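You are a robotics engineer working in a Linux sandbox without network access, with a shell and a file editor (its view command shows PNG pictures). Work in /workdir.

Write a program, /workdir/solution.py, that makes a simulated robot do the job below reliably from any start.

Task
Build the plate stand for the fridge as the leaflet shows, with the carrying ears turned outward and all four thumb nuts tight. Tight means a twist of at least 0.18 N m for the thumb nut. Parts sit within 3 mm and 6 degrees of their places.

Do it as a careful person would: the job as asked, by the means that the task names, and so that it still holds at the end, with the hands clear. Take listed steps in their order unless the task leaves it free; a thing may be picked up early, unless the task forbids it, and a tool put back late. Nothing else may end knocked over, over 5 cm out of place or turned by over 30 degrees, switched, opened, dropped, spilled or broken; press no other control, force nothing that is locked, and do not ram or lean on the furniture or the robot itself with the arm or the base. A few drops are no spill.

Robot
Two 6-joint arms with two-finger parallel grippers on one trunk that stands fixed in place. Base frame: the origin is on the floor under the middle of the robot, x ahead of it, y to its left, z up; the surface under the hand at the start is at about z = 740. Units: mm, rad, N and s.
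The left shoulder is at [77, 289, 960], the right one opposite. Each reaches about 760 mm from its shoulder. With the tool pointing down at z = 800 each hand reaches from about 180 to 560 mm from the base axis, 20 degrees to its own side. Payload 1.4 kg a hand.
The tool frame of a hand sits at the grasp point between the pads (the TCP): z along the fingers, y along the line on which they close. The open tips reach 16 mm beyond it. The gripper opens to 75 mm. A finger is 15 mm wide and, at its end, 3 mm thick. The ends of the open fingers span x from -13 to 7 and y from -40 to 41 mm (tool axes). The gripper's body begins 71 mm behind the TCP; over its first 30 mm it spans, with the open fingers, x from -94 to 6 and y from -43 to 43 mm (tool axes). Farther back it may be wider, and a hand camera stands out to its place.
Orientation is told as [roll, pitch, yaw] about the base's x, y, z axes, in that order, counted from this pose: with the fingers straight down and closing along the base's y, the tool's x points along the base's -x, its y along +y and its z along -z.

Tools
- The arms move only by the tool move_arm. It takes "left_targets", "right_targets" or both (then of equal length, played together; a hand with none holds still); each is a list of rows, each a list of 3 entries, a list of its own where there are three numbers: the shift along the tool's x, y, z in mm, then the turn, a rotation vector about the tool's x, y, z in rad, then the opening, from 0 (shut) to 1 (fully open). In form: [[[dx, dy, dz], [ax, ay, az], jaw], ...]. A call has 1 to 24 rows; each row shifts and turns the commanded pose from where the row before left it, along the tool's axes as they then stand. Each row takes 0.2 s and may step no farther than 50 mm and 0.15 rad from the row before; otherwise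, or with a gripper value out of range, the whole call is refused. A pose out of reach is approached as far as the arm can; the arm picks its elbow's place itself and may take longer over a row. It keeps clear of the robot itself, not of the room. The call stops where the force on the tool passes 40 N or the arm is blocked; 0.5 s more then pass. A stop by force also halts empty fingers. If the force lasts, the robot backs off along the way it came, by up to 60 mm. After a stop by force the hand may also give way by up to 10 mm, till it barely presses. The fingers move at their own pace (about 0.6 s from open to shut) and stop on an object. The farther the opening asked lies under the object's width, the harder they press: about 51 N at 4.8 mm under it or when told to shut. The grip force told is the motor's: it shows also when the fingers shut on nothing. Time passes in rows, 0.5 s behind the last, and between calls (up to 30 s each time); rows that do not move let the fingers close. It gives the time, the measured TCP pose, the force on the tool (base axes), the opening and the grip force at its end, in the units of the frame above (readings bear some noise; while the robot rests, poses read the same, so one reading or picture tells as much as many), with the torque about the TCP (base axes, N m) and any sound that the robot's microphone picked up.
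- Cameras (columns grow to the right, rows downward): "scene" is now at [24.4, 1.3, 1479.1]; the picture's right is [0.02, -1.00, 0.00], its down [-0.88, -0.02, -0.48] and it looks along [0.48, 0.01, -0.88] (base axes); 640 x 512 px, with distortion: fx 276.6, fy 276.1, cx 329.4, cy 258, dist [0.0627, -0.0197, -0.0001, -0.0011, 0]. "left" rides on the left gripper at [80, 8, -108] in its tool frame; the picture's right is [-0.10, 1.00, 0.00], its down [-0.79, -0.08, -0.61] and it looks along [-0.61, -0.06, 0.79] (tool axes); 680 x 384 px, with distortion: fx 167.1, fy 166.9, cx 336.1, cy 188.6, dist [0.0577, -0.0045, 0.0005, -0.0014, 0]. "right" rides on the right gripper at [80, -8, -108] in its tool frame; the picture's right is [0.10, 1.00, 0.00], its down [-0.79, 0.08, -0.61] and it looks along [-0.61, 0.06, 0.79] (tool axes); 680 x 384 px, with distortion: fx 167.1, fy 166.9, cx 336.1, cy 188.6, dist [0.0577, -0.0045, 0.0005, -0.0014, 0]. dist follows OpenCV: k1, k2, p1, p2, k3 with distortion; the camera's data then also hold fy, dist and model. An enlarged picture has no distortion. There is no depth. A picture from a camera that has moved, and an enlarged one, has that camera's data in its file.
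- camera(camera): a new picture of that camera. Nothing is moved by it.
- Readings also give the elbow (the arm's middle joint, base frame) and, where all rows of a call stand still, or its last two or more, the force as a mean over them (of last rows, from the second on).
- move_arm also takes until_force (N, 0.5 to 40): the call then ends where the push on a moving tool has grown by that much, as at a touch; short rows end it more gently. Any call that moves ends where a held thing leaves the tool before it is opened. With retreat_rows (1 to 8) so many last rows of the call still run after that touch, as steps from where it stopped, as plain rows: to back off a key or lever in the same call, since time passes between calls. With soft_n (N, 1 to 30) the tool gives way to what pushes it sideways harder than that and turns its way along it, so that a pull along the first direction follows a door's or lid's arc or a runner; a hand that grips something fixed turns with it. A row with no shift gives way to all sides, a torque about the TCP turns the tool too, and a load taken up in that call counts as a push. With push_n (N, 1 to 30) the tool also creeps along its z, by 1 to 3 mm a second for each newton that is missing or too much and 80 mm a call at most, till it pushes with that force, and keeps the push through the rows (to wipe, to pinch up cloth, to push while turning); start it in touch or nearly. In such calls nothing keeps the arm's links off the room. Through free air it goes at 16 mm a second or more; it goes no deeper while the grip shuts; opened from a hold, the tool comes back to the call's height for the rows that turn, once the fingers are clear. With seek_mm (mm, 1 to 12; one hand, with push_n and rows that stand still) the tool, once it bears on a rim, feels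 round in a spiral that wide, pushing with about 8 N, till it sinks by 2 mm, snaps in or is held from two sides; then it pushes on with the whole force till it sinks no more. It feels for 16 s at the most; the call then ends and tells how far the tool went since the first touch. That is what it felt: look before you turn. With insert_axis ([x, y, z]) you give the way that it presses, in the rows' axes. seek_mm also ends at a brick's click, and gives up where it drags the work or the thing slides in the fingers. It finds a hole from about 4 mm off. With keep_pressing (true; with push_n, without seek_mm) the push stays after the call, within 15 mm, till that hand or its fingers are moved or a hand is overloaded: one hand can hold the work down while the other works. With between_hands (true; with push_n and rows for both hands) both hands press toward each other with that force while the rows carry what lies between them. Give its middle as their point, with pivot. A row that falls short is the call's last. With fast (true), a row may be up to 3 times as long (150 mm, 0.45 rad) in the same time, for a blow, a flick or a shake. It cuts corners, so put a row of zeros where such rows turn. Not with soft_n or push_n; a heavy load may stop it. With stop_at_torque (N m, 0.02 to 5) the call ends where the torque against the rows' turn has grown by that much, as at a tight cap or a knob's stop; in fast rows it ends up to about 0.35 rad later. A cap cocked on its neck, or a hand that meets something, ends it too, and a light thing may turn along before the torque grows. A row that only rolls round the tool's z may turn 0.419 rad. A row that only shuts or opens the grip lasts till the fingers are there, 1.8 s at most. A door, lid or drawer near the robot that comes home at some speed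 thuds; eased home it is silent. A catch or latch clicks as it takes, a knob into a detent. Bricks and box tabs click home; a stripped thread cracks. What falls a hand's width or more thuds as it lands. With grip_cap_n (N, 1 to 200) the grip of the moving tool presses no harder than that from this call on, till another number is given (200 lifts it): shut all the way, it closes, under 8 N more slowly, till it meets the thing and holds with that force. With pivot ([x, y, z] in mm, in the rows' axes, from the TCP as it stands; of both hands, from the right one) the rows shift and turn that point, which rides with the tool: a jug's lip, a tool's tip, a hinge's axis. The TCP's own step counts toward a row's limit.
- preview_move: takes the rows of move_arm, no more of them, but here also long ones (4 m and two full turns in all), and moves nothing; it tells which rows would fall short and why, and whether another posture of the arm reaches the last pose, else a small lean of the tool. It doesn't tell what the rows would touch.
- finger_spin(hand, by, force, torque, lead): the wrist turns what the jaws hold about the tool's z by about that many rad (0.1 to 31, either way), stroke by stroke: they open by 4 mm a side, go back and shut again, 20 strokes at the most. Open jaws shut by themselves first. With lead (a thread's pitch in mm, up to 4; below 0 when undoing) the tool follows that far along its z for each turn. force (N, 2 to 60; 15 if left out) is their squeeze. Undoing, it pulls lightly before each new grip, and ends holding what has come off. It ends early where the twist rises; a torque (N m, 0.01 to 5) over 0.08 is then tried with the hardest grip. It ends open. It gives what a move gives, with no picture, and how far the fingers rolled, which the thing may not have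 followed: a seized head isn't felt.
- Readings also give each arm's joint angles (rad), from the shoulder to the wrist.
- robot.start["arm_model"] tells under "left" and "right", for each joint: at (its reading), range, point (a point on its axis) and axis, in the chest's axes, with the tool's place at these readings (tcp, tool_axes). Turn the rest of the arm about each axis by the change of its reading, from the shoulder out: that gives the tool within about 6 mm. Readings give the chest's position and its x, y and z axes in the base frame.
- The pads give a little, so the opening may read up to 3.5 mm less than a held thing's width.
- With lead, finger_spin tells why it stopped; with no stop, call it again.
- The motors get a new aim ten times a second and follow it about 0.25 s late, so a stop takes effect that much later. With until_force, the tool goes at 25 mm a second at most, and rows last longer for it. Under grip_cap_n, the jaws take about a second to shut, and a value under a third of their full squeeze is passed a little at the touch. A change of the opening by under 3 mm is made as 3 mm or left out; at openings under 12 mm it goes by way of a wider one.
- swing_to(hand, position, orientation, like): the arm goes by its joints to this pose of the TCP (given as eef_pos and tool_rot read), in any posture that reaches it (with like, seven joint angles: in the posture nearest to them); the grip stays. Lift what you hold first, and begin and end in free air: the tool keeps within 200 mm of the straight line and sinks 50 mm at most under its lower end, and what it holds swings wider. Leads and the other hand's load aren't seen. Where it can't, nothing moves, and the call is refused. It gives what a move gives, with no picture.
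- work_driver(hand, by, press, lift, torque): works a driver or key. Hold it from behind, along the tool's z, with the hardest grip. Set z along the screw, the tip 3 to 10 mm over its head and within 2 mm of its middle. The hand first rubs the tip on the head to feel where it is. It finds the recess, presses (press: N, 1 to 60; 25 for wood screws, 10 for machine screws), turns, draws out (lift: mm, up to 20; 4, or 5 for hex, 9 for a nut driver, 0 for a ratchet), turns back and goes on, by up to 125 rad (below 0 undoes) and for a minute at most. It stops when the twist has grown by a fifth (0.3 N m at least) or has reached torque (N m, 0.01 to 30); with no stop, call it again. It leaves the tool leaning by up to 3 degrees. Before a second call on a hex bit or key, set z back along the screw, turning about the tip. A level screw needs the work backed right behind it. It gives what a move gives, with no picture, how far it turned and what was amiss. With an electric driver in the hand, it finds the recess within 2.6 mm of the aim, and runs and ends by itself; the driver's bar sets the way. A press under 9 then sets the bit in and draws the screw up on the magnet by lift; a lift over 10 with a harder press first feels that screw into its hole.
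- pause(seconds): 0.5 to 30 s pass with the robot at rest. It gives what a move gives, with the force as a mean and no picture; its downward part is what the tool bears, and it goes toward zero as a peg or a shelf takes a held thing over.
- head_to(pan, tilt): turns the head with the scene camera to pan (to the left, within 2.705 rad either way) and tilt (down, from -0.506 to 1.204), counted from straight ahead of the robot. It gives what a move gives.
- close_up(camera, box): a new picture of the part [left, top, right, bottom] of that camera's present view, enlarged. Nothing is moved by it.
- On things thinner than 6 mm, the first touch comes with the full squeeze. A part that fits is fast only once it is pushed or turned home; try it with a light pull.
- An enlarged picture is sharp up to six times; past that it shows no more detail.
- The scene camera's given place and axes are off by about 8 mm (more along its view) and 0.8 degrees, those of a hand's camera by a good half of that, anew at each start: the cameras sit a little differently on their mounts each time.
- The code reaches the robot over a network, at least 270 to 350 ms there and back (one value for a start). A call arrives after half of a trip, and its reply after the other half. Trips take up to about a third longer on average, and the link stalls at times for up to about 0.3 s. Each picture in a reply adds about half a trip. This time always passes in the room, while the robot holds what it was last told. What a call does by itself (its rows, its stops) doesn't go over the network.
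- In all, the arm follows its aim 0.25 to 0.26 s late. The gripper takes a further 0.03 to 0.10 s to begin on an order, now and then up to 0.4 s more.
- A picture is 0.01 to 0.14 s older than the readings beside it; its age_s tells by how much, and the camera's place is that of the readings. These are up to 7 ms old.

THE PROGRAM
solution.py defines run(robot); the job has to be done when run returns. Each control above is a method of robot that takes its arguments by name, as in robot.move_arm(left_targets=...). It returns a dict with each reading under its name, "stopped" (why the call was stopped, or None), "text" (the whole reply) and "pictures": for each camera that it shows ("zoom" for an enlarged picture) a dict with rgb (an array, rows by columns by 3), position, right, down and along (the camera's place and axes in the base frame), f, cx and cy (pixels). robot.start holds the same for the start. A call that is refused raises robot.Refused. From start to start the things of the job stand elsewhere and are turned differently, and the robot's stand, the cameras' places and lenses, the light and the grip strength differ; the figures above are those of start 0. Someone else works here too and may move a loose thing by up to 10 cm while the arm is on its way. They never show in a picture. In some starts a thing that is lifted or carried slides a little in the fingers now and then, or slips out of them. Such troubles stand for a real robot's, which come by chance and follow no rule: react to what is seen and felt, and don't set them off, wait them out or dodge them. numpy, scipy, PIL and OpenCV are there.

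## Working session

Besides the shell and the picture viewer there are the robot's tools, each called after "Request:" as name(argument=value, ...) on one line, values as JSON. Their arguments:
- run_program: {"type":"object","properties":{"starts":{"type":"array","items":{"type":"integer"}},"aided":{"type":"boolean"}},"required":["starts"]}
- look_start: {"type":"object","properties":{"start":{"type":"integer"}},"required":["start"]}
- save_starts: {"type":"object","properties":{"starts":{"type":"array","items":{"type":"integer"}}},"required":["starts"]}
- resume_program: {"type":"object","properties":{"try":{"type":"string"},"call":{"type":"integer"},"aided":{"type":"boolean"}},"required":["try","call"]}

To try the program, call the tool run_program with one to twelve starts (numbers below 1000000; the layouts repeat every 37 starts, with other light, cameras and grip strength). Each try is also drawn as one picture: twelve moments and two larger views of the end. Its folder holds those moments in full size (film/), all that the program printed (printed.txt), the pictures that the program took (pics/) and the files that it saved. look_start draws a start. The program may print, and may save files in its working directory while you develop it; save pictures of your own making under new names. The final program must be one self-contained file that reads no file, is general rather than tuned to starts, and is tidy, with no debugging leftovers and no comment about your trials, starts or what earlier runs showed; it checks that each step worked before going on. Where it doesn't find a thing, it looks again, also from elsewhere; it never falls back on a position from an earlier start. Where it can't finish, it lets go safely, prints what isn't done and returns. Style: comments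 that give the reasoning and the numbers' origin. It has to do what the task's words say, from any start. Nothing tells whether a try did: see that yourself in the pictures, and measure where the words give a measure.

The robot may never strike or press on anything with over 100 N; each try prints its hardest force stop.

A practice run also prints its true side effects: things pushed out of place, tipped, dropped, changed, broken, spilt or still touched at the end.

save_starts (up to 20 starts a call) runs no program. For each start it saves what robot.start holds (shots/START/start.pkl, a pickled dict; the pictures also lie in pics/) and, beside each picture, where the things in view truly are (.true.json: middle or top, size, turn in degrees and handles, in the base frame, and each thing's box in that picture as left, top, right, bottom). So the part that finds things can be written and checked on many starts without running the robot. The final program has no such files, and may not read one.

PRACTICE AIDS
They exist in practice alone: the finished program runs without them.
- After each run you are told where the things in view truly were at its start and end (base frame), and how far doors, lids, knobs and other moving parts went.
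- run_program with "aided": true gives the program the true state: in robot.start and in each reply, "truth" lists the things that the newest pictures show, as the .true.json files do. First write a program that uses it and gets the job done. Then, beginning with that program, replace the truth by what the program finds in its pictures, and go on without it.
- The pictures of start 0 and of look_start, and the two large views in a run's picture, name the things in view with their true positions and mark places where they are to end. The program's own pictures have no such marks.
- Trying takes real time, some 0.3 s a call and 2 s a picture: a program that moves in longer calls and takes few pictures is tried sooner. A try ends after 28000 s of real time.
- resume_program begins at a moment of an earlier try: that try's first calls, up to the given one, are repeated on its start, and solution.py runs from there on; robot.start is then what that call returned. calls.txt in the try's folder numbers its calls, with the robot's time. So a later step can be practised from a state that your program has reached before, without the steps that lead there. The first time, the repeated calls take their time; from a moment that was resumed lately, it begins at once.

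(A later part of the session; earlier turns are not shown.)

```bash
cd /workdir && sed -n 330,646p p/80_job.py
```

```text
        arm.hold = grip.held @ twist(untwist(inv(aimed) @ arm.pose) * [1, 0, 1, 0, 1, 0])
        self.check_hold(arm)

    def hand_over(self, giver, onward):
        """Passes a part to the other hand in the air; that turns it over if need be."""
        taker, part = self.rig.other(giver), giver.part
        X, grip, hold = meeting(self.chart, self.stand_things() + self.loose(), giver, onward)
        self.go(giver, X @ giver.hold)
        giver.way_out = None
        self.see_hold(giver)
        X = giver.pose @ inv(giver.hold)
        self.travel(taker, X @ hold @ shift(z=-BACK), grip.width + 14)
        for back in (25, 0):
            view = self.rig.look(taker, put(X, part.kind.corners), 130)
            fit = find_in_air(view, part.kind, X, hand_at(giver.pose, giver.opening))
            if fit.good < LIKELY:
                raise Trouble(f"the {taker.side} hand doesn't see the {part.kind.name} that is held out")
            X = fit.X
            self.straight(taker, X @ hold @ shift(z=-back), 8, free=back > 0)
        self.rig.set_jaws({taker: 0})
        self.has_taken(taker, part, grip, X @ hold)
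        taker.way_out = None
        self.let_go(giver, giver.pose @ shift(z=-BACK))
        self.see_hold(taker)

    def let_go(self, arm, before):
        part, opening = arm.part, arm.grip.width + 9
        self.rig.set_jaws({arm: opening})
        arm.part, arm.way_out = None, before
        self.straight(arm, before, 12)
        return part

    def best_stop(self, arm, stops):
        """How to put the held part on the stop that costs least, of some (spot, cost from there); or None."""
        room, grip, best = self.room(), arm.grip.as_held(arm.hold), (np.inf, None)
        for spot, rest in stops:
            down = takes(room, arm, spot, [grip], letting_go=True)
            if down.cost[0] + rest < best[0]:
                best = down.cost[0] + rest, down[0]
        return best[1]

    def put_down(self, arm, stops):
        plan = self.best_stop(arm, stops)
        if plan is None:
            raise Trouble(f"there is no place to put the {arm.part.kind.name} down")
        self.go(arm, shift(z=LIFT) @ plan["tool"])
        self.see_hold(arm)
        T = plan["part"] @ arm.grip.release @ arm.hold
        self.straight(arm, shift(z=6) @ T, 10, free=True)
        # A millimetre too deep, so that it surely stands; the arm gives.
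        self.straight(arm, shift(z=-1) @ T, 4)
        part = self.let_go(arm, plan["before"] @ inv(plan["tool"]) @ T)
        self.parts.append(Part(part.kind, plan["part"]))

    def set_aside(self, part, keep_free):
        """Puts a part that is in the way somewhere else."""
        room = self.room(without=part)
        places = spots(Room(self.chart, self.stand_things() + self.loose() + keep_free), part.kind, 10)
        options = []
        for arm in self.arms:
            onward = np.min([takes(room, arm, place, part.kind.grips, True).cost for place in places], axis=0)
            options.append(((takes(room, arm, part, part.kind.grips).cost + onward).min(), arm, onward))
        _, arm, onward = min(options, key=lambda o: o[0])
        self.pick(arm, part, onward)
        self.put_down(arm, [(place, 0.0) for place in places])

    def in_the_way(self, part):
        """A loose part that can be taken, and has to go before this one can; or None."""
        def free(p, without):
            return can_take(Room(self.chart, self.stand_things() + [q.thing for q in self.parts if q not in without]), self.arms, p)

        near = sorted((p for p in self.parts if 0 < norm(p.centre - part.centre) < 280), key=lambda p: norm(p.centre - part.centre))
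        if not free(part, [part, *near]):
            return None
        for p in near[::-1]:
            if free(part, [part, *(q for q in near if q is not p)]):
                near.remove(p)
        return next((p for p in near if free(p, [p])), None)

    def make_available(self, kind):
        """When no part of a kind can be taken: looks closer at one, clears the way to one, or looks for more."""
        stuck = [part for part in self.parts if part.kind is kind]
        for part in stuck:
            if not part.close and not any(norm(part.centre - place) < 20 for place in self.searched):
                self.searched.append(part.centre)
                return self.look_closer(part.centre)
        for part in stuck:
            blocker = self.in_the_way(part)
            if blocker:
                return self.set_aside(blocker, [(part.kind.body, shift(x, y) @ part.X) for x in (-180, -90, 0) for y in (-60, 0, 60)])
        if not self.hunt():
            self.ghosts, self.searched = [], []
            raise Trouble(f"no {kind.name} can be found and taken")

    def advance(self, kind, places):
        """Brings one part to one of the open places, or a stop nearer to it."""
        self.bring_stand_near()
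        if self.started is not None:
            return self.screw_anew()
        chosen = self.choose(kind, places)
        if chosen is None:
            return self.make_available(kind)
        part, arm, onward = chosen
        self.pick(arm, part, onward.cost[arm])
        for _ in range(2):
            room, grip = self.room(), arm.grip.as_held(arm.hold)
            way = min((fits(room, arm, kind, self.cal.stand(), place, [grip]) for place in places), key=lambda way: way.cost[0])
            if way.cost[0] < 3 * Onward.EASY:
                return self.seat(arm, way[0])
            onward.allow_stops(self.shelves(kind))
            if self.best_stop(arm, onward.stops):
                break
            self.hand_over(arm, onward.in_one_hand[self.rig.other(arm)])
            arm = self.rig.other(arm)
        self.put_down(arm, onward.stops)

    def feel_down(self, arm, X, radius):
        """Lowers the held part to X and circles there, so that its holes find the rods if it bears on them."""
        swing = radius / ROD_X * (len(arm.part.kind.holes) > 1)
        poses = [shift(z=z) @ X for z in (7, 4, 2)]
        for k, size in enumerate(np.interp(range(15), (0, 4, 11, 14), (0.3, 1, 1, 0))):
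            aside = radius * size * np.array([np.cos(k), np.sin(k)])
            poses.append(shift(*aside) @ X @ turn(2, 0.7 * swing * size * np.sin(1.5 * k)))
        path = arm.solve(np.array(poses) @ arm.hold)
        if np.isnan(path).any():
            raise Trouble(f"the {arm.side} hand's way is out of reach")
        self.rig.follow({arm: path})

    def seat(self, arm, plan):
        """Lines the held part up over its rods, lowers it and lets go."""
        kind, planned = arm.part.kind, self.cal.stand()
        Y = inv(planned) @ plan["part"]
        top = BOSS_TOP if kind is RING else ROD_TOP
        entry = top - Y[2, 3]
        self.go(arm, shift(z=plan["clear"]) @ plan["part"] @ arm.hold)
        amend = np.zeros(3)
        self.see_hold(arm)
        stand = self.see_stand(arm)
        if norm(put(stand, STAND_POINTS) - put(planned, STAND_POINTS), axis=1).max() > 12:
            raise Trouble("the base has been moved")

        def over(height):
            return stand @ shift(*amend) @ shift(z=height) @ Y @ arm.hold

        for radius in (1.2, 2.0, 3.0, 2.0, 3.0):
            self.straight(arm, over(entry + HOVER), 12, free=True)
            stand = self.see_stand(arm)
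            arm.way_out = over(plan["clear"])
            # The arm gives about 1 mm for each newton, so 6 mm too deep is a light touch.
            self.feel_down(arm, over(entry - (10 if kind is NUT else 6)) @ inv(arm.hold), radius)
            if kind is not NUT:
                self.straight(arm, over(max(entry - 12, -2)), 4)
            self.cal.move_stand(self.cal.stand(), 1)
            self.see_hold(arm)
            stand = self.see_stand(arm)
            holes = put(inv(stand) @ arm.pose @ inv(arm.hold), kind.holes)
            # A hole that is lower than the rod's end, and not beside the rod, is on it.
            near = norm((holes - put(Y, kind.holes))[:, :2], axis=1).max() < 6
            if near and holes[:, 2].max() < top - {RING: 2.5, NUT: 3.5}.get(kind, 6):
                break
            if near and kind in (SHORT, LONG, NUT):
                # It bears on the rod's end. That tells its distance from the camera better than its size does.
                ray = holes[0] - (inv(stand) @ self.cal.camera(arm.side, arm.read))[:3, 3]
                amend = ray * np.clip(holes[0, 2] - top, -2, 5) / min(ray[2], -0.6 * norm(ray))
            self.straight(arm, over(entry + HOVER + 8), 8)
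            self.see_hold(arm)
        else:
            raise Trouble(f"the {kind.name} doesn't go on")
        if kind is NUT:
            self.seated.append((kind, Y))
            self.started, arm.part = Y, None
            return self.screw(arm, arm.pose @ inv(arm.hold))
        self.straight(arm, over(plan["drop"] - 1), 10)
        self.let_go(arm, plan["before"] @ inv(plan["tool"]) @ over(plan["drop"]))
        if not self.is_seated(arm, kind, Y):
            raise Trouble(f"the {kind.name} isn't in its place")
        self.seated.append((kind, Y))
        self.searched = []

    def see_seat(self, arm, kind, Y):
        """Whether a hand's camera shows a part in its place from where it is."""
        X = self.see_stand(arm, also=[(kind.body, self.cal.stand() @ Y)]) @ Y
        view = self.rig.look(arm, put(X, kind.corners), 130)
        fit = view.fit([(kind.body, np.eye(4))], X, (1, 1, 3, 0.01, 0.01, 0.01), others=self.stand_things(), widths=(8, 6, 4, 3, 2, 2))
        # Besides its play on the rod, a part seems up to 2 mm off along the line of sight.
        off = kind.centre(fit.X) - kind.centre(X)
        return fit.count > 40 and fit.good > LIKELY and norm(off[:2]) < 3.5 and -4 < off[2] < 2.5

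    def is_seated(self, arm, kind, Y):
        """Looks for a part in its place; if it doesn't show, then also from the two sides that show most of it."""
        self.cal.move_stand(self.cal.stand(), 1)
        if self.see_seat(arm, kind, Y):
            return True
        X, things = self.cal.stand() @ Y, self.stand_things()
        self.parts.append(Part(kind, X))
        try:
            _, T = viewpoints(self.room(), arm, kind.centre(X), 220)
            eyes = (T @ self.cal.mounts[arm.side])[:, :3, 3]
            shown = np.array([np.mean(~hidden(eye, put(X, kind.corners), things, -0.5)) for eye in eyes])
            # From straight above, a part's height doesn't show.
            shown -= 0.5 * unit(eyes - kind.centre(X))[:, 2] ** 4
            for _ in range(min(2, len(T))):
                k = shown.argmax()
                self.go(arm, T[k], FULL)
                if self.see_seat(arm, kind, Y):
                    return True
                shown -= ramp(norm(eyes - eyes[k], axis=1), 200, 0)
            return False
        finally:
            self.parts.pop()

    # ---- nuts

    def see_nut(self, arm, X):
        """The nut between the fingers anew; it stays upright and turned as X is."""
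        view = self.rig.look(arm, put(X, NUT.corners), 130)
        fit = find_held(view, NUT, arm.pose, inv(X) @ arm.pose)
        if fit.good < LIKELY or abs(arm.opening - NUT.grips[0].width) > 4.5:
            raise Trouble("the fingers have lost the nut")
        return shift(*(NUT.centre(fit.X) - NUT.centre(X))) @ X

    def screw(self, arm, X):
        """Runs the nut at X, which the fingers are on, down its rod and tightens it."""
        X = upright(X)
        arm.way_out = shift(z=45) @ arm.pose
        (first, last), at, wide = stroke(arm, X), 0.0, NUT.grips[0].width + 11
        for count in range(40):
            path, jaws = [], []
            if count:
                back = rolling(arm, X, at, first, 0.4)
                path, jaws, at = [arm.q, *back, back[-1], back[-1]], [wide] * (len(back) + 2) + [0], first
            # The light grip slips when the nut gets home. Leading it down by 1.5 mm makes the thread catch.
            forth = rolling(arm, X, at, last, 0.33, PITCH * (last - at) / (2 * np.pi) + 1.5)
            self.rig.follow({arm: np.vstack([*path, forth])}, jaws=jaws + [0], fast=True, grip_cap_n=10)
            X, at = self.see_nut(arm, X), last
            if self.home(arm, count, X, first, last):
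                break
        self.rig.set_jaws({arm: wide}, grip_cap_n=200)
        self.straight(arm, shift(z=45) @ arm.pose, 12)
        self.started, self.searched = None, []

    def screw_anew(self):
        """Takes hold of the nut that has been started, if it is still on its rod, and goes on with it."""
        Y, grip = self.started, NUT.grips[0]
        rest = [(kind, place) for kind, place in self.seated if place is not Y]
        things = [(STAND.body, self.cal.stand())] + [(kind.body, self.cal.stand() @ place) for kind, place in rest]
        ways = {arm: fits(Room(self.chart, things + self.loose()), arm, NUT, self.cal.stand(), Y, [grip]) for arm in self.arms}
        arm = min(ways, key=lambda arm: ways[arm].cost[0])
        if np.isinf(ways[arm].cost[0]):
            raise Trouble("no hand gets at a nut that isn't tight")
        X = ways[arm][0]["part"]
        self.go(arm, shift(z=36) @ X @ grip.held, grip.width + 11)
        X = shift(z=3) @ self.see_stand(arm) @ inv(self.cal.stand()) @ X
        fit = find_in_air(self.rig.look(arm, put(X, NUT.corners), 130), NUT, X, [])
        if fit.good < SEEN:
            self.seated, self.started = rest, None
            raise Trouble("a nut has come off its rod")
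        X = shift(*(NUT.centre(fit.X) - NUT.centre(X))) @ X
        self.approach(arm, X @ grip.held)
        self.rig.set_jaws({arm: 0}, grip_cap_n=10)
        self.screw(arm, X)

    # ---- the whole

    def build(self):
        self.begin()
        self.survey()
        for arm in self.arms:
            self.calibrate(arm)
        self.assemble()

    def open_places(self, kind, places):
        """Those of a step's places that are still empty."""
        return [place for place in places
                if not any(k is kind and norm(kind.centre(Y) - kind.centre(place)) < 5 for k, Y in self.seated)]

    def back_out(self):
        """Takes the hands straight out of whatever they are in; only a well held part comes along."""
        for arm in self.arms:
            if arm.part and not self.holds(arm):
                arm.part = None
            if not arm.part and arm.jaw == 0:
                self.rig.set_jaws({arm: max(arm.opening, arm.grip.width if arm.grip else 0) + 10}, grip_cap_n=200)
            if arm.way_out is not None and apart(arm.way_out, arm.pose) > 10:
                T, arm.way_out = arm.way_out, None
                self.straight(arm, T, 10)

    def recover(self):
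        """After a step has gone wrong: looks at the table anew and empties the hands."""
        self.back_out()
        self.survey()
        for arm in self.arms:
            if arm.part:
                self.put_down(arm, [(spot, 0.0) for spot in spots(self.room(), arm.part.kind, 20)] + [(arm.part, 30.0)])

    def persist(self, step, *arguments):
        """Does a step, anew after each trouble."""
        for attempt in range(6):
            try:
                if attempt:
                    self.recover()
                return step(*arguments)
            except Trouble as trouble:
                last = trouble
        raise last

    def assemble(self):
        for kind, places in STEPS:
            if self.open_places(kind, places) and kind in (RING, BAR, NUT):
                self.persist(self.survey)
            while self.open_places(kind, places) or self.started is not None:
                self.persist(self.advance, kind, self.open_places(kind, places))
        self.survey()


def run(robot):
    Job(robot).build()
```

```bash
cd /workdir && cat p/70_planning.py | head -c 29500
```

```text
# ---------------------------------------------------------------------------------- planning

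MARGIN = 16.0  # kept from everything on long moves: the arm trails by up to 1 cm, and things are known to 5 mm
SLACK = 0.03  # kept from the joints' ends, so that the commands can lead (rad)
BACK = 65.0  # a hand looks at a part from this far before it takes it
LIFT = 25.0  # a part goes straight up this far, off its peg or rails, before it is carried
HAND_BOX = np.array([(-94, -70, -150), (104, 70, TIP)])
HAND_BALLS = np.array([(-5, 0, -5, 25), (-25, 0, -45, 42), (-44, 0, -90, 62), (35, 0, -118, 25), (88, 0, -118, 32)])


def apart(A, B):
    """How far the hand's ends are moved from one tool pose to another."""
    return norm(put(A, HAND_BOX) - put(B, HAND_BOX), axis=-1).max(-1)


def hand_points(opening, dense=False):
    """The hand's corners in the tool's frame, the fingers' first; if dense, points between them too."""
    groups = [put(Y, s.corners) for s in FINGER for Y in (shift(y=opening / 2), MIRROR @ shift(y=opening / 2))]
    groups += [s.corners for s in PALM]
    if dense:
        groups = [(a + b) / 2 for g in groups for a, b in itertools.combinations_with_replacement(g, 2)]
    return np.vstack(groups)


def hand_gap(points, opening):
    """How far points in the tool's frame are from the hand, at least."""
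    beside = np.column_stack([points[:, 0], abs(points[:, 1]) - opening / 2, points[:, 2]])
    return np.min([(p @ s.planes[:, :3].T + s.planes[:, 3]).max(1)
                   for p, solids in ((beside, FINGER), (points, PALM)) for s in solids], axis=0)


def arm_balls(frames):
    """Balls (n, 8, 4) that cover forearm and wrist, sized from pictures of the arm."""
    elbow, pitch, wrist, tool = (frame[..., :3, 3] for frame in frames)
    centres = [elbow + s * (pitch - elbow) for s in (0, 0.25, 0.5, 0.75, 1)]
    centres += [(pitch + wrist) / 2, wrist, put(frames[2], [(-10, 0, 60)])[..., 0, :]]
    radii = np.broadcast_to([45, 45, 45, 45, 45, 45, 55, 42], tool.shape[:-1] + (8,))
    return np.concatenate([np.stack(centres, -2), radii[..., None]], -1)


def own_gap(frames):
    """With the wrist bent and rolled far, the camera comes to the hand's own forearm."""
    camera = put(frames[3], PALM[3].corners.mean(0, keepdims=True))
    return norm(camera - arm_balls(frames)[:, 3:5, :3], axis=2).min(1) - 72


def put_balls(T, rows):
    return np.concatenate([put(T, rows[:, :3]), np.broadcast_to(rows[:, 3:], (*T.shape[:-2], len(rows), 1))], -1)


def arms_gap(arms, postures):
    """How far the two arms keep from each other, in postures whose arrays broadcast."""
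    a, b = (np.concatenate([arm_balls(frames), put_balls(frames[3], HAND_BALLS)], -2)
            for frames in (arm.frames(q) for arm, q in zip(arms, postures)))
    a, b = a[..., :, None, :], b[..., None, :, :]
    return (norm(a[..., :3] - b[..., :3], axis=-1) - a[..., 3] - b[..., 3]).min((-1, -2))


def row_of_balls(a, b):
    return np.insert(np.linspace(a, b, int(norm(np.subtract(a, b)) / 12)), 3, 4, axis=1)


JOINT_WEIGHTS = np.array([1, 1, 1, 0.6, 0.5, 0.3])


def leg(a, b):
    """Postures from a (left out) to b, 25 mrad apart at most."""
    return np.linspace(a, b, 2 + int(abs(b - a).max() / 0.025))[1:]


def by_stops(stops, free):
    """The shortest free way from the first posture to the second through any of the others."""
    cost = norm((stops[:, None] - stops) * JOINT_WEIGHTS, axis=2) + 0.25
    checked = set()
    for _ in range(100):
        distance, before = dijkstra(cost, indices=1, return_predecessors=True)
        if np.isinf(distance[0]):
            break
        way = [0]
        while way[-1] != 1:
            way.append(before[way[-1]])
        # The legs at the ends are the likeliest to be blocked.
        for i, j in sorted(set(zip(way, way[1:])) - checked, key=min):
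            if not free(leg(stops[i], stops[j])).all():
                cost[i, j] = cost[j, i] = np.inf
                break
            checked.add((i, j))
        else:
            return stops[way]
    return None


def by_trees(stops, free):
    """A free way from the first posture to the second, by random trees that grow from both till they meet."""
    def grow(tree, target):
        branch = min(tree, key=lambda way: norm((way[-1] - target) * JOINT_WEIGHTS))
        steps = leg(branch[-1], target)
        count = np.r_[free(steps), False].argmin()
        if count:
            tree.append([*branch, steps[count - 1]])
        return count, count == len(steps)

    random, trees = np.random.default_rng(0), [[[end]] for end in stops[:2]]
    for _ in range(1000):
        tree, other = sorted(trees, key=lambda t: len(t) * random.random())
        near = tree[random.integers(len(tree))][-1] if random.random() < 0.8 else random.choice(stops)
        if grow(tree, near + random.normal(size=6) * random.choice((0.04, 0.1, 0.25)) / JOINT_WEIGHTS)[0] \
                and grow(other, tree[-1][-1])[1]:
            rough = trees[0][-1] + trees[1][-1][-2::-1]
            way, k = rough[:1], 0
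            while k < len(rough) - 1:
                k = next((j for j in range(len(rough) - 1, k + 1, -1) if free(leg(rough[k], rough[j])).all()), k + 1)
                way.append(rough[k])
            return np.array(way)
    return None


class Room:
    """All that an arm has to keep clear of: the furniture, some things, and perhaps the other arm."""

    def __init__(self, chart, things, other=None, posture=None):
        self.chart = chart
        small = [balls(*thing) for thing in things] + [row_of_balls((153, -420, 889), (153, 420, 889))]
        if chart.leaflet is not None:
            small += [row_of_balls((x, y, TABLE), (x + LEAN * CARD, y, TABLE + CARD)) for x, y in chart.leaflet]
        self.large = np.empty((0, 4))
        if other is not None:
            frames = other.frames(other.q if posture is None else posture)
            small.append(np.insert(put(frames[3], hand_points(other.opening, True)), 3, 4 if posture is None else 0, axis=1))
            self.large = arm_balls(frames)
        self.small = np.vstack(small)
        self.tree = cKDTree(self.small[:, :3])

    def furniture_gap(self, points):
        """How far points are from the robot's plate, the leaflet and what stands beside the table."""
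        x, y, z = np.moveaxis(points, -1, 0)
        low, high = self.chart.sides
        gap = np.maximum(PLATE.lo - points, points - PLATE.hi).max(-1)
        # Beyond the table's sides there may be a wall, or someone else's things.
        gap = np.minimum(gap, np.minimum(y - low, high - y) + 15)
        if self.chart.leaflet is not None:
            (x0, y0), (x1, y1) = self.chart.leaflet
            before = x0 + (x1 - x0) * (y - y0) / (y1 - y0) + LEAN * (z - TABLE) - x
            gap = np.minimum(gap, np.max([before, y0 - y, y - y1, z - TABLE - CARD], axis=0))
        if len(self.large):
            gap = np.minimum(gap, (norm(points[..., None, :] - self.large[:, :3], axis=-1) - self.large[:, 3]).min(-1))
        return gap

    def ball_gap(self, rows, floor=True):
        """How far balls (n, k, 4) keep from everything, for each n."""
        centres, radii = rows[..., :3], rows[..., 3]
        distance, nearest = self.tree.query(centres, k=3)
        gap = np.minimum((distance - self.small[nearest, 3]).min(-1), self.furniture_gap(centres))
        if floor:
            gap = np.minimum(gap, centres[..., 2] - self.chart.height(centres))
        return (gap - radii).min(-1)

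    def clearance(self, arm, q, opening, load=None, dig=0.0):
        """How far the arm in postures q (n, 6) keeps from everything, up to 30 mm; -99 out of reach.

        The fingertips may come `dig` mm nearer to the floor than that.
        """
        out = np.full(len(q), -99.0)
        valid = arm.slack(q) > SLACK
        if not valid.any():
            return out
        frames = arm.frames(q[valid])
        T, body, corners = frames[3], arm_balls(frames), hand_points(opening)
        points = put(T, corners)
        floor = points[..., 2] - self.chart.height(points) + dig * (corners[:, 2] > -11)
        gap = np.minimum(np.minimum(floor, self.furniture_gap(points)).min(1), self.ball_gap(body[:, 2:])).clip(None, 30)
        gap[own_gap(frames) < 0] = -99
        near = self.small[cKDTree(T[:, :3, 3]).query(self.small[:, :3])[0] < 210]
        local = put(inv(T), near[:, :3])
        n, m = np.nonzero(((local > HAND_BOX[0] - 35) & (local < HAND_BOX[1] + 35)).all(2) & (gap > -5)[:, None])
        np.minimum.at(gap, n, hand_gap(local[n, m], opening) - near[m, 3])
        if load is not None:
            gap = np.minimum(gap, self.ball_gap(put_balls(T, load)))
        out[valid] = gap
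        return out

    def route(self, arm, goal):
        """Postures that lead to the goal posture by a free way; None if there is none."""
        opening, load = max(arm.opening, arm.jaw), arm.load
        ends = np.array([arm.q, goal])
        poses, gaps = arm.frames(ends)[3], self.clearance(arm, ends, opening, load)
        stops = [np.r_[end[0], 0, 1.2, 0.5, np.pi / 2, roll] for end in ends for roll in (0, *ends[:, 5])]
        for T in poses:
            outward = np.r_[unit(T[:2, 3] - (60, 300 * arm.sign)), 0]
            for up, inward, pitch in itertools.product((30, 65, 105, 150, 200, 260), (0, 60, 140, -60), (0, 0.5)):
                via = twist(np.r_[0, 0, 0, pitch * np.cross(outward, UP)]) @ T
                via[:3, 3] = T[:3, 3] + up * UP - inward * outward
                stops.append(arm.solve(via))
            stops += [arm.solve(T @ shift(z=-back)) for back in (30, 70)]

        for search_way, margin, widening in ((by_stops, MARGIN, 0.2), (by_stops, MARGIN, 0.06),
                                             (by_trees, MARGIN, 0.1), (by_trees, 0.6 * MARGIN, 0.03)):
            def free(q):
                # Next to its ends a way may be as tight as they are.
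                gone = apart(arm.frames(np.nan_to_num(q))[3][:, None], poses)
                needed = np.minimum(margin, (gaps.clip(-20) - 2.5 + widening * gone).min(1))
                return self.clearance(arm, q, opening, load) >= needed

            way = search_way(np.vstack([ends, np.array(stops)[free(np.array(stops))]]), free)
            if way is not None:
                return way[1:]
        return None

    def access(self, arm, T, width, spare=7.0):
        """What it costs to bring the hand, open by `spare` mm a side, to each of the tool poses T,
        and the poses from which to do it: straight back along the fingers, or straight up."""
        cost, before = np.full(len(T), np.inf), T.copy()
        q, opening = arm.solve(T), width + 2 * spare
        gap = self.clearance(arm, q, opening, dig=9)
        index = np.flatnonzero(gap > 0)
        gap = np.minimum(gap[index], self.clearance(arm, q[index], width + spare / 2, dig=9) + 2)
        for extra, direction in ((0, -T[index, :3, 2]), (0.3, UP)):
            way = np.repeat(T[None, index], 4, 0)
            way[..., :3, 3] += np.array([0.15, 0.35, 0.65, 1])[:, None, None] * BACK * direction
            postures = arm.solve(way)
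            gaps = self.clearance(arm, postures.reshape(-1, 6), opening, dig=9).reshape(4, -1)
            least = np.minimum(gap, np.minimum(gaps[:3].min(0), gaps[3] - 5))
            reach = np.minimum(arm.slack(postures[3]), arm.slack(q[index]))
            total = np.where(least > 0, extra + (np.maximum(8 - least, 0) / 3) ** 2 + 1.5 * ramp(reach, 0.25, 0) ** 2, np.inf)
            better = total < cost[index]
            cost[index[better]], before[index[better]] = total[better], way[3, better]
        return cost, before


class Choice:
    """For one arm and each grip of a kind: the least cost, and the tool's poses that go with it."""

    def __init__(self, cost, **poses):
        """The arguments have a first axis of alternatives; the best of them is kept."""
        best, grips = cost.argmin(0), np.arange(cost.shape[1])
        self.cost = cost[best, grips]
        self.poses = {name: value[best, grips] for name, value in poses.items()}

    def __getitem__(self, g):
        return {name: value[g] for name, value in self.poses.items()}


def takes(room, arm, part, grips, letting_go=False, tried=()):
    """How an arm can take a resting part by each of the grips, or let go of one that it has put there.

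    The more tool poses have been `tried` for a look, the more one like the last is preferred.
    """
    X = np.repeat((part.X @ part.kind.same)[:, None], len(grips), 1)
    T = X @ np.array([grip.release @ grip.held if letting_go else grip.pose for grip in grips])
    cost, before = np.full(T.shape[:2], np.inf), T.copy()
    lifted = arm.slack(arm.solve(shift(z=LIFT) @ T)) > SLACK
    for width in {grip.width for grip in grips}:
        which = lifted & (T[..., 2, 2] < 0.1) & [grip.width == width for grip in grips]
        cost[which], before[which] = room.access(arm, T[which], width)
    # Rails and pegs on the mats show as clutter; a fingertip shouldn't land on any.
    for g, grip in enumerate(grips):
        tips = put(T[:, g], [(x, y * (grip.width / 2 + d), TIP) for x in (-6, 6) for y in (1, -1) for d in (2, 9)])
        cost[:, g] += 3 * (room.chart.read(room.chart.clutter, tips) & (tips[..., 2] < TABLE + 2 * MAT)).mean(1)
        cost[:, g] += grip.cost * (not letting_go)
    for failed in part.failed:
        cost += 4 * ramp(apart(T, failed), 60, 10)
    if tried:
        cost += 1.5 * len(tried) ** 2 * ramp(apart(T, tried[-1]), 10, 40)
    return Choice(cost, part=X, tool=T, before=before)


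def fits(room, arm, kind, stand, place, grips):
    """How an arm can bring a part to its place in the stand. `room` has the stand in it.

    Besides the poses it tells how high over its place the part is clear of all, and from what
    height it has to slide down the rod by itself because the hand can go no lower.
    """
    upright = kind.same[kind.same[:, 2, 2] > 0]
    X = np.repeat((stand @ place @ upright)[:, None], len(grips), 1)
    T = X @ np.array([grip.held for grip in grips])
    cost, before, (clear, drop) = np.full(T.shape[:2], np.inf), T.copy(), np.zeros((2, *T.shape[:2]))
    top = ROD_TOP - place[2, 3]
    lifts = np.r_[np.arange(0, top, 12), top + 10, top + MARGIN + 6]
    for g, grip in enumerate(grips):
        twin = next(k for k, other in enumerate(grips) if other.width == grip.width and (other.held == grip.held).all())
        if twin < g:
            for table in (cost, T, before, clear, drop):
                table[:, g] = table[:, twin]
        if twin < g or not grip.final:
            continue
        q = arm.solve(np.array([shift(z=lift) for lift in lifts])[:, None] @ T[:, g])
        reach = arm.slack(q)
        turns = np.flatnonzero(reach[len(lifts) // 2 if kind is RING else -2] > SLACK)
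        if kind is NUT:  # the wrist has to roll a quarter turn on from there
            rolled = [arm.slack(arm.solve(T[turns, g] @ turn(2, roll))) for roll in (0.5, 1.0, 1.6)]
            turns = turns[np.min(rolled, axis=0) > SLACK]
        if not len(turns):
            continue
        gaps = room.clearance(arm, q[:, turns].reshape(-1, 6), grip.width + 8).reshape(len(lifts), -1)
        for k, s in enumerate(turns):
            free = np.flatnonzero(gaps[:, k] > -99)
            high = free[-1] if len(free) else 0
            blocked = np.flatnonzero(gaps[:high + 1, k] < (0.5 if kind in (RING, NUT, EAR) else 3))
            low = blocked[-1] + 1 if len(blocked) else 0
            # Only a sleeve may slide, once it is well on its rod, and less far than would make it thud.
            if low == 0 or (kind in (SHORT, LONG) and low <= high and lifts[low] <= min(top - 25, 75)):
                clear[s, g], drop[s, g] = lifts[high], lifts[low]
                cost[s, g] = (lifts[low] / 40) ** 2 + 2 * ramp(reach[low:high + 1, s].min(), 0.25, 0) ** 2 \
                    + (max(8 - gaps[low + 1:high + 1, k].min(initial=8), 0) / 3) ** 2
        possible = np.flatnonzero(np.isfinite(cost[:, g]))
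        T[possible, g, 2, 3] += drop[possible, g]
        leave, before[possible, g] = room.access(arm, T[possible, g], grip.width, spare=4)
        cost[possible, g] += 0.3 * leave
    return Choice(cost, part=X, tool=T, before=before, clear=clear, drop=drop)


def rolling(arm, X, start, end, step, sink=0.0):
    """Postures that turn a hand clockwise about a nut at X, from one angle to another, as it sinks by so many mm."""
    shares = eased(abs(end - start) / step)
    path = arm.solve(np.array([shift(z=-s * sink) @ X @ turn(2, -start - s * (end - start)) @ NUT.grips[0].held for s in shares]))
    if np.isnan(path).any():
        raise Trouble(f"the {arm.side} hand can't turn the nut")
    return path


def stroke(arm, X):
    """The clockwise angles between which a hand can turn about a nut at X, 3 rad at most and as far from its limits as can be."""
    angles = np.arange(-3.2, 3.21, 0.1)
    q = arm.solve(X @ turn(2, -angles) @ NUT.grips[0].held)
    here = abs(angles).argmin()
    room = np.where(own_gap(arm.frames(np.nan_to_num(q))) > 0, arm.slack(q), -1)
    ends = [(i, j) for i in range(here + 1) for j in range(here + 1, min(i + 31, len(angles)))]
    i, j = max(ends, key=lambda e: (e[1] - e[0]) * ramp(room[e[0]:e[1] + 1].min(), 0, 0.12) + room[e[0]:e[1] + 1].min())
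    return angles[i], angles[j]


def on_level_ground(chart, points):
    """For rows of points: 0 if all lie on the bare table, MAT if all on a clear piece of mat, else NaN."""
    table = morph(chart.table & (1 - chart.mats), cv2.MORPH_ERODE, 5, 5)
    mat = morph(chart.mats & (1 - chart.clutter), cv2.MORPH_ERODE, 7, 7)
    return np.where(chart.read(table, points).all(-1), 0, np.where(chart.read(mat, points).all(-1), MAT, np.nan))


def spots(room, kind, count):
    """Roomy, level places where a part can be put down the right way up, well spread over the table."""
    yaws = around(1) if kind.round else around(12)[:12 // len(kind.same)]
    X = np.array([shift(x, y, TABLE) @ turn(2, yaw) for x in range(220, 560, 20) for y in range(-480, 500, 20) for yaw in yaws])
    core = balls(kind.body, np.eye(4))
    X[:, 2, 3] += on_level_ground(room.chart, put(X, np.vstack([core[:, :3], kind.corners[::3]])))
    X = X[np.isfinite(X[:, 2, 3])]
    gap = room.ball_gap(put_balls(X, core), floor=False)
    X, gap = X[gap > 20], gap[gap > 20]
    # Near the middle both arms reach it.
    appeal, out = np.minimum(gap, 70) - 0.15 * norm(X[:, :2, 3] - (380, 0), axis=1), []
    while len(out) < count and (appeal > -np.inf).any():
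        out.append(Part(kind, X[appeal.argmax()]))
        away = norm(put(X, kind.holes) - put(out[-1].X, kind.holes), axis=-1).max(-1)
        appeal = np.where(away < 50, -np.inf, appeal - 30 * ramp(away, 200, 50))
    return out


class Onward:
    """What it costs to bring a part from a hand to any of its open places, for each arm and grip."""

    STOP = 3.0  # for putting it down and taking it anew
    HAND_OVER = 9.0  # for passing it to the other hand in the air
    EASY = 4.0  # a way that costs less than this is taken without looking further

    def __init__(self, room, arms, kind, stand, places):
        self.room, self.arms, self.kind, self.stops = room, arms, kind, None
        self.cost = {arm: np.min([fits(room, arm, kind, stand, place, kind.grips).cost for place in places], axis=0) for arm in arms}

    def allow_stops(self, more):
        """Lets it be put down on the way, twice at most, or handed over; `stops` gets the places with the cost from there."""
        if self.stops is None:
            places = more + spots(self.room, self.kind, 10)
            down, up = ([{arm: takes(self.room, arm, place, self.kind.grips, letting_go).cost for arm in self.arms}
                         for place in places] for letting_go in (True, False))
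            for _ in range(2):
                rest = [self.STOP + min((take[arm] + self.cost[arm]).min() for arm in self.arms) for take in up]
                self.cost = {arm: np.min([cost, *(d[arm] + r for d, r in zip(down, rest))], axis=0) for arm, cost in self.cost.items()}
            self.stops = [(place, r) for place, r in zip(places, rest) if np.isfinite(r)]
            self.in_one_hand = self.cost
            self.cost = {arm: np.minimum(self.cost[arm], self.HAND_OVER + self.cost[arm.rig.other(arm)].min()) for arm in self.arms}


def meeting(chart, things, giver, onward):
    """Where in the air one hand can pass its part to the other, for which each grip costs `onward`.

    Tells the part's pose there, the taking grip, and the taker's pose in the part's frame.
    """
    taker, kind = giver.rig.other(giver), giver.part.kind
    turns = np.tile(np.eye(4), (1500, 1, 1))
    turns[:, :3, :3] = Rotation.random(len(turns), random_state=0).as_matrix()
    X = np.concatenate([shift(x, y, z) @ turns @ shift(*-kind.middle) for x in (330, 430) for y in (-70, 0, 70) for z in (1010, 1090)])

    def reach(arm, T):
        return np.minimum(arm.slack(arm.solve(T)), arm.slack(arm.solve(T @ shift(z=-BACK))))

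    ease = reach(giver, X @ giver.hold)
    X, ease, options = X[ease > 0.12], ease[ease > 0.12], []
    for g in onward.argsort()[:24]:
        grip = kind.grips[g]
        for hold in kind.same @ grip.pose:
            # Each hand has to be clear of the other, with the open one anywhere on its way in or out.
            gap = min(hand_gap(put(inv(a) @ b @ shift(z=-back), hand_points(wide + 10, True)), narrow).min() for back in (0, 12, 30)
                      for a, b, narrow, wide in ((giver.hold, hold, giver.grip.width, grip.width), (hold, giver.hold, grip.width, giver.grip.width)))
            if gap > 4 and np.isfinite(onward[g]):
                both = np.minimum(ease, reach(taker, X @ hold))
                options += [(onward[g] + grip.cost + 3 * ramp(gap, 12, 4) + 4 * ramp(both[k], 0.5, 0), X[k], grip, hold)
                            for k in np.argsort(-both)[:8] if both[k] > 0.12]
    for _, pose, grip, hold in sorted(options, key=lambda option: option[0])[:200]:
        qa, qb = (arm.solve(pose @ h @ np.array([np.eye(4), shift(z=-BACK)])) for arm, h in ((giver, giver.hold), (taker, hold)))
        room = Room(chart, things)
        if min(room.clearance(giver, qa, FULL, giver.load).min(), room.clearance(taker, qb, FULL).min()) > MARGIN + 5 \
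                and Room(chart, [], giver, qa[0]).clearance(taker, qb, grip.width + 10).min() > 2:
            return pose, grip, hold
    raise Trouble(f"the {kind.name} can't be passed from hand to hand")


def can_take(room, arms, part):
    return any(np.isfinite(takes(room, arm, part, part.kind.grips).cost).any() for arm in arms)


def viewpoints(room, arm, target, distance):
    """Free postures from which a hand's camera has the target 17 degrees off the fingers' way,
    which is clear of them, and the tool's poses in these."""
    eye = arm.rig.cal.mounts[arm.side][:3, 3] + distance * np.array([-np.sin(0.3), 0, np.cos(0.3)])
    T = shift(*target) @ np.array([turn(2, yaw) @ turn(1, -pitch) @ turn(2, roll) @ DOWN @ shift(*-eye)
                                   for yaw in around(18) for pitch in (0, 0.3, 0.6, 0.9) for roll in (0, 0.8, -0.8)])
    q = arm.solve(T)
    free = (arm.slack(q) > 0.15) & (room.clearance(arm, q, FULL) > MARGIN + 10)
    return q[free], T[free]


def farthest_rod(X):
    """How far the rod that is hardest to reach is from the nearer shoulder's axis, for stands at X."""
    rods = put(X, [(*rod, 0) for rod in RODS])
    return np.hypot(rods[..., 0] - 60, 300 - abs(rods[..., 1])).max(-1)


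# With the fingers straight down, as a nut needs them, a hand gets this far at the rods' tops.
NUT_REACH = 405.0


def stand_goals(chart, parts, here):
    """Better places for the stand, on the bare table: the best first, each with the parts in its way."""
    X = np.array([shift(x, y, TABLE) @ turn(2, yaw_of(here) + yaw) for x in range(280, 440, 10)
                  for y in range(-140, 150, 10) for yaw in np.radians(np.arange(-100, 101, 10))])
    rim = np.array([(x, y, 0) for x in np.linspace(-135, 135, 10) for y in np.linspace(-75, 75, 6)])
    X = X[(on_level_ground(chart, put(X, rim)) == 0) & (farthest_rod(X) < farthest_rod(here) - 15)]
    gaps = np.full((len(X), len(parts) + 1), 99.0)
    for k, part in enumerate(parts):
        core = balls(*part.thing)
        gaps[:, k] = (norm(np.maximum(abs(put(inv(X), core[:, :3])[..., :2]) - (135, 75), 0), axis=-1) - core[:, 3]).min(1)
    far, near = farthest_rod(X), put(X, [(*rod, 0) for rod in RODS])[..., 0].min(1)
    cost = (np.maximum(far - 360, 0) / 40) ** 2 + 10 * (far > NUT_REACH) + (np.maximum(260 - near, 0) / 20) ** 2 \
        + (ramp(gaps, 60, 8) ** 2 + 4 * (gaps < 8)).sum(1)
    while np.isfinite(cost).any():
        best = cost.argmin()
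        yield X[best], [part for part, gap in zip(parts, gaps[best]) if gap < 8]
        cost[norm(put(X, rim[[0, -1]]) - put(X[best], rim[[0, -1]]), axis=-1).max(-1) < 35] = np.inf


def carried(here, goal, lift, shares):
    """The stand's poses, lifted, on the way to the goal."""
    yaw = yaw_of(inv(here) @ goal)
    return np.array([shift(*(s * (goal - here)[:3, 3] + lift * UP)) @ here @ turn(2, s * yaw) for s in shares])


def carry_plan(chart, loose, group, arms, here, goal):
    """How both hands, on two rods that lie diagonally, carry the stand `group` to the goal: the lift,
    and for each arm its tool's poses in the stand's frame (holding, before, after). None if they can't."""
    room, core = Room(chart, loose), np.vstack([balls(body, Y) for body, Y in group])
    # Low over the table, else over the flat parts, else over the standing sleeves.
    lift = next((h for h in (18, 45, 100) if room.ball_gap(put_balls(carried(here, goal, h, np.linspace(0, 1, 19)), core)).min() > 12), None)
    if lift is None:
        return None
    way = np.array([here, *carried(here, goal, lift, np.linspace(0, 1, 7)), goal])
    rooms = [Room(chart, loose + [(body, X @ Y) for body, Y in group]) for X in (here, goal)]
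    filled = max(put(Y, body[0].corners)[:, 2].max() for body, Y in group)
    grips = [(turn(2, yaw) @ Grip((0, 0, z), 8, pitch).pose, (pitch / 60) ** 2 + z / 100) for yaw in around(24)
             for z in (ROD_TOP - 45, ROD_TOP - 9) if z > filled + 6 for pitch in (0, 20, 35, 50, 65)]

    def best_holds(arm, rod):
        G, cost = shift(*rod) @ np.array([G for G, _ in grips]), np.array([c for _, c in grips])
        q = arm.solve(way[:, None] @ G)
        reach = arm.slack(q).min(0)
        cost = cost + 3 * ramp(reach, 0.3, 0) ** 2
        keep = [k for k in cost.argsort() if reach[k] > 0.08][:40]
        G, cost, q = G[keep], cost[keep], q[:, keep]
        cost[room.clearance(arm, q.reshape(-1, 6), 8).reshape(q.shape[:2]).min(0) < MARGIN] = np.inf
        (start, before), (end, after) = (r.access(arm, X @ G, 8) for r, X in zip(rooms, (here, goal)))
        cost += 0.3 * (start + end)
        keep = np.isfinite(cost)
        poses = np.stack([G, inv(here) @ before, inv(goal) @ after], 1)
        return cost[keep], np.concatenate([q, arm.solve(np.array([before, after]))])[:, keep], poses[keep]

    best = np.inf, None
    for rod, opposite in zip(RODS, RODS[::-1]):
        (cost_a, qa, poses_a), (cost_b, qb, poses_b) = best_holds(arms[0], rod), best_holds(arms[1], opposite)
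        if len(cost_a) and len(cost_b):
            # All along the way, and while either hand comes or goes with the other one holding on.
            last = len(way) - 1
            pairs = [(k, k) for k in range(len(way))] + [(0, -2), (-2, 0), (last, -1), (-1, last)]
            gap = np.min([arms_gap(arms, (qa[i, :, None], qb[j, None])) for i, j in pairs], axis=0)
            cost = np.where(gap > 25, cost_a[:, None] + cost_b + 2 * ramp(gap, 70, 25), np.inf)
            i, j = np.unravel_index(cost.argmin(), cost.shape)
            if cost[i, j] < best[0]:
                best = cost[i, j], (lift, dict(zip(arms, (poses_a[i], poses_b[j]))))
    return best[1]
```

```bash
cd /workdir && cat devrun.py exp1.py build.sh L.sh sv.sh nuts.sh
```

```text
# ======================= development wrapper
import os, pickle, time, traceback, glob
np.set_printoptions(precision=2, suppress=True, linewidth=200)
LOG = open("log.txt", "a", buffering=1)
FRAMES = open("frames.pkl", "ab")
os.makedirs("ov", exist_ok=True); os.makedirs("st", exist_ok=True)
DEV = dict(calls=0, pics=0, view=None, t=0, truth=[], depth=0, fits=[])
def log(*a): print(f"[{DEV['calls']} t{DEV['t']:.0f}]" + " " * DEV["depth"], *a, file=LOG)
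class Spy:
    def __init__(s, r): s.r = r; s.start = r.start; s.Refused = r.Refused
    def __getattr__(s, n):
        def f(**k):
            DEV["calls"] += 1
            if DEV["calls"] > DEV.get("cap", 1e9): raise RuntimeError("cap")
            try: r = getattr(s.r, n)(**k)
            except s.Refused as e: log("REFUSED", n, e); raise
            DEV["t"] = r.get("time", DEV["t"])
            if r.get("truth"): DEV["truth"] = r["truth"]
            if n == "close_up": DEV["pics"] += 1
            if r.get("stopped") or n in ("finger_spin",) or "sound" in r or "seek_mm" in k: log("TEXT", n, re.sub(r"(left|right)_(joint|elbow|tool_rot).*\n|chest.*\n|head pan.*", "", r["text"]).replace("\n", " | ")[:900])
            return r
        return f
_vi = View.__init__
def _view_init(s, *a, **k): _vi(s, *a, **k); DEV["view"] = s; DEV["fits"] = []
View.__init__ = _view_init
_vf = View.fit
def _view_fit(s, *a, **k): f = _vf(s, *a, **k); DEV["fits"].append(f.good); return f
View.fit = _view_fit
def overlay(name, things, others=(), **more):
    v = DEV["view"]; bodies = {id(k.body): k.name for k in [STAND, *KIT]}
    pickle.dump(dict(name=name, call=DEV["calls"], pic=DEV["pics"], camera=v.camera, screens=[X for _, X in v.screens], truth=DEV["truth"], things=[(bodies[id(b)], X) for b, X in things], **more), FRAMES); FRAMES.flush()
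    v = DEV["view"]; im = v.rgb[..., ::-1].copy()
    for t in things:
        for u in v.outline([t], [o for o in [*things, *others] if o is not t], gap=4)[1]: cv2.circle(im, tuple(np.round(u).astype(int)), 0, (0, 0, 255), -1)
    cv2.imwrite(f"ov/{DEV['calls']:04d}_{name}.jpg", im, [1, 92])
TN = {"base": "plate stand base", "ring": "plate ring", "bar": "plate bar", "ear": "carrying ear"}
def vs_truth(kind, X):
    c = put(X, (0, 0, 96)) if kind is STAND else kind.centre(X)
    T = [t for t in DEV["truth"] if t["name"] == TN.get(kind.name, kind.name)]
    if not T: return ""
    t = min(T, key=lambda t: norm(c - t["centre"]))
    return f"err {c - t['centre']} tilt {t.get('tilt')} dyaw {(np.degrees(yaw_of(X)) - t['yaw'] + 45) % 90 - 45:.1f}"
def true_miss(kind, stand, X):
    """estimated minus true place of a part relative to the stand"""
    out = []
    for name, c in ((TN.get(kind.name, kind.name), kind.centre(stand @ X)), (TN["base"], put(stand, (0, 0, 96)))):
        T = [t for t in DEV["truth"] if t["name"] == name]
        if not T: return ""
        t = min(T, key=lambda t: norm(c - t["centre"])); out.append((c - t["centre"], t))
    return f"BIAS {stand[:3, :3].T @ (out[0][0] - out[1][0])} truetilt {out[0][1].get('tilt')}"
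def wrap(cls, name, after=None, before=None):
    f = getattr(cls, name)
    def g(s, *a, **k):
        if before: before(s, *a, **k)
        DEV["depth"] += 1
        try: r = f(s, *a, **k)
        except Trouble as e:
            if not hasattr(e, "told"):
                e.told = 1; log("TROUBLE in", name, e, np.array(DEV["fits"][-6:]))
                if name.startswith("see"): overlay("bad_" + name, [])
            raise
        finally: DEV["depth"] -= 1
        if after:
            try: after(s, r, *a, **k)
            except Exception: log("devfail", traceback.format_exc())
        return r
    setattr(cls, name, g)
def x6(T): x = untwist(T); return np.r_[x[:3], np.degrees(x[3:])]
def force(arm): return np.array(arm.rig.state[arm.side + "_contact_force"])
def a_stand(s, r, arm, view=None, also=()):
    log("stand", arm.side, np.array(DEV["fits"][-3:]), "local", x6(inv(s.cal.stand()) @ r), vs_truth(STAND, r))
    overlay("stand", [(b, r @ Y) for b, Y in s.group] + s.in_hand(arm))
    if arm.part:
        X = inv(r) @ arm.pose @ inv(arm.hold); h = put(X, arm.part.kind.holes)
        rods = np.array(RODS + [(0, 0)]); log("  holes off", np.array([p[:2] - rods[norm(rods - p[:2], axis=1).argmin()] for p in h]).ravel(), "z", h[:, 2], "tilt %.1f" % np.degrees(min(tilt_of(X), np.pi - tilt_of(X))), true_miss(arm.part.kind, r, X))
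wrap(Job, "see_stand", a_stand)
def a_hold(s, r, arm):
    log("hold", arm.side, "%.1f good %.2f n %d" % (arm.opening, r.good, r.count), "vs grip", x6(inv(arm.grip.held) @ arm.hold), vs_truth(arm.part.kind, arm.pose @ inv(arm.hold))); overlay("hold", s.in_hand(arm), tool=arm.pose, prior=DEV["prior"], opening=arm.opening)
wrap(Job, "see_hold", a_hold, lambda s, arm: DEV.update(prior=arm.hold))
def b_part(s, arm, part): DEV["was"] = part.centre
def a_part(s, r, arm, part):
    log("part", part.kind.name, part.centre, "moved", part.centre - DEV["was"], "tilt %.0f" % np.degrees(tilt_of(part.X)), "%.2f" % max(DEV["fits"][-4:]), vs_truth(part.kind, part.X)); overlay("part", s.loose())
wrap(Job, "see_part", a_part, b_part)
def a_survey(s, r, *a):
    log("survey", s.cal.stand()[:2, 3], "%.0f" % np.degrees(yaw_of(s.cal.stand())), vs_truth(STAND, s.cal.stand()), [(p.kind.name[:2], *map(int, p.centre), int(np.degrees(tilt_of(p.X))), round(p.good, 2)) for p in s.parts]); overlay("survey", s.stand_things() + s.loose())
wrap(Job, "survey", a_survey)
def a_closer(s, r, target): log("CLOSER", target, [(p.kind.name[:2], *map(int, p.centre), int(np.degrees(tilt_of(p.X))), round(p.good, 2)) for p in s.parts if p.close]); overlay("closer", s.stand_things() + s.loose())
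wrap(Job, "look_closer", a_closer)
def a_feel(s, r, arm, X, radius): log("feel", radius, "off", (put(arm.pose @ inv(arm.hold), arm.part.kind.holes) - put(X, arm.part.kind.holes)).ravel(), "F", force(arm))
wrap(Job, "feel_down", a_feel)
def _view_fit2(s, *a, **k): f = _view_fit(s, *a, **k); DEV["fit"] = f; return f
View.fit = _view_fit2
def a_seated(s, r, arm, kind, Y):
    f = DEV["fit"]; log("SEATED" if r else "SEATED NOT", kind.name, "good %.2f n %d" % (f.good, f.count), x6(inv(s.cal.stand() @ Y) @ f.X), vs_truth(kind, s.cal.stand() @ Y)); overlay("seated", s.stand_things() + [(kind.body, f.X)])
wrap(Job, "see_seat", a_seated)
wrap(Job, "straight", lambda s, r, arm, T, *a, **k: log("straight", T[:3, 3], "off", (arm.pose - T)[:3, 3], "%.1f deg" % np.degrees(angle_between(T, arm.pose)), "F", force(arm)))
wrap(Job, "travel", lambda s, r, arm, T, *a, **k: log("travel", arm.side, T[:3, 3], "off", (arm.pose - T)[:3, 3]))
wrap(Job, "calibrate", lambda s, r, arm: log("cal", arm.side, (s.cal.x[Calibration.ARM[arm.side]:][:18].reshape(3, 6) * [1, 1, 1, 57, 57, 57]).ravel()))
for n in ("carry_stand", "seat", "put_down", "set_aside", "screw", "let_go", "recover", "hunt", "hand_over"):
    if hasattr(Job, n): wrap(Job, n, None, lambda s, *a, n=n, **k: log(n.upper()))
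wrap(Job, "pick", lambda s, r, arm, *a: log("picked pitch %.0f" % np.degrees(tilt_of(arm.hold @ DOWN))), lambda s, arm, part, *a: log("PICK", arm.side, part.kind.name, part.centre))
KINDS = {k.name: k for k in [STAND, *KIT]}
class P(pickle.Pickler):
    def persistent_id(s, o):
        if isinstance(o, Kind): return o.name
        if isinstance(o, Spy): return "robot"
        if isinstance(o, type) and o.__name__ in globals() and o.__module__ == Job.__module__: return "class " + o.__name__
def save_state(s, *a, **k):
    log("STATE saved; cpu %.0f" % time.process_time()); P(open(f"st/{DEV['calls']}.pkl", "wb")).dump(s)
wrap(Job, "advance", None, save_state)
RESUME = None
def run(robot):
    spy = Spy(robot)
    if "experiment" in globals(): experiment(int(os.getcwd().split("start")[-1]))
    try:
        if RESUME:
            class U(pickle.Unpickler):
                def persistent_load(s, i): return spy if i == "robot" else globals()[i[6:]] if i.startswith("class ") else KINDS[i]
            job = U(open(RESUME, "rb")).load(); DEV["calls"] = int(os.path.basename(RESUME)[:-4]); job.assemble()
        else:
            Job(spy).build()
    except Exception:
        log(traceback.format_exc()); print(traceback.format_exc()[-600:])
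    log("END cpu %.0f" % time.process_time(), DEV["pics"], "pics")
def exp_home(s, arm, count, X):
    h = put(inv(s.cal.stand()), X[:3, 3])
    log("TEXT STROKE", count, "nut", h, "tq %.2f" % arm.torque, "F", force(arm), "lag6 %.3f" % (arm.aim - arm.read)[5], "q6 %.2f" % arm.q[5], "grip", arm.rig.state[arm.side + "_gripper_force"], arm.opening)
    DEV["n"] = DEV.get("n", 0) + 1 if h[2] < 179.5 or abs(arm.torque) > 0.15 else 0
    if DEV["n"] < 4 and count < 22: return False
    X = upright(arm.pose @ inv(arm.hold)); arm.jaw = 38; back = -1.0
    s.roll(arm, X, 0, back, 0.14); arm.jaw = 0; s.rig.set_jaws({arm: 0}, grip_cap_n=200)
    for k in range(14):
        s.roll(arm, X, back + 0.04 * k, back + 0.04 * k + 0.04, 0.02)
        log("TEXT TIGHT", k, "tq %.2f" % arm.torque, "F", force(arm), "lag6 %.3f" % (arm.aim - arm.read)[5], "q6 %.3f" % arm.q[5], "yaw %.3f" % yaw_of(inv(X) @ arm.pose @ inv(arm.grip.held)))
        if abs(arm.torque) > DEV["most"]: break
    s.see_stand(arm)
    raise RuntimeError("done")
def exp_assemble(s):
    s.bring_stand_near(); s.survey()
    for k in range(10):
        nuts = [p for p in s.parts if p.kind is NUT and p.centre[1] < 0]
        most = max(nuts, key=lambda p: tilt_of(p.X))
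        if k == 0 and tilt_of(most.X) > 0.7: DEV["only"] = most
        keep = Job.choose
        def choose(s, kind, places):
            all_ = s.parts; r = None
            if DEV.get("only") in s.parts or k in (1, 2):
                o = DEV["only"] if DEV.get("only") in s.parts else s.parts[-1]
                s.parts = [p for p in all_ if p.kind is not NUT or p is o]; r = keep(s, kind, places); s.parts = all_
            return r or keep(s, kind, places)
        Job.choose = choose
        s.persist(s.advance, NUT, STEPS[-1][1]); Job.choose = keep
def experiment(n):
    DEV["cap"] = 190; DEV["most"] = 0.6 if n in (17, 7) else 2.0
    Job.home = exp_home; Job.assemble = exp_assemble
#!/bin/sh
cd /workdir; cat p/[1-9]*.py "$@" > ${OUT:-solution.py}
#!/bin/sh
# compact log: L.sh run_dir [pattern]
grep -E "${2:-PICK|part |hold |feel|holes off|SEATED|TROUBLE|TEXT|REFUSED|RECOVER|PUT_DOWN|SET_ASIDE|HUNT|HAND_OVER|END}" runs/$1/log.txt | sed -E 's/np.float(32|64)//g; s/array//g; s/ +/ /g; s/\[ /[/g' | cut -c1-${W:-190}
export OMP_NUM_THREADS=1; (python3 t_survey.py $(seq 0 9) > tmp/a.txt 2>&1 & python3 t_survey.py $(seq 10 19) > tmp/b.txt 2>&1; wait); cat tmp/a.txt tmp/b.txt | sed 's/np.float64//g'
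export OMP_NUM_THREADS=1; (python3 t_nuts.py tmp/a.pkl $(seq 0 9) > tmp/a.txt 2>&1 & python3 t_nuts.py tmp/b.pkl $(seq 10 19) > tmp/b.txt 2>&1; wait); cat tmp/a.txt tmp/b.txt
python3 -c "
exec(open('dev.py').read()); grid(pickle.load(open('tmp/a.pkl','rb'))+pickle.load(open('tmp/b.pkl','rb')),13,'tmp/m.jpg')"
```

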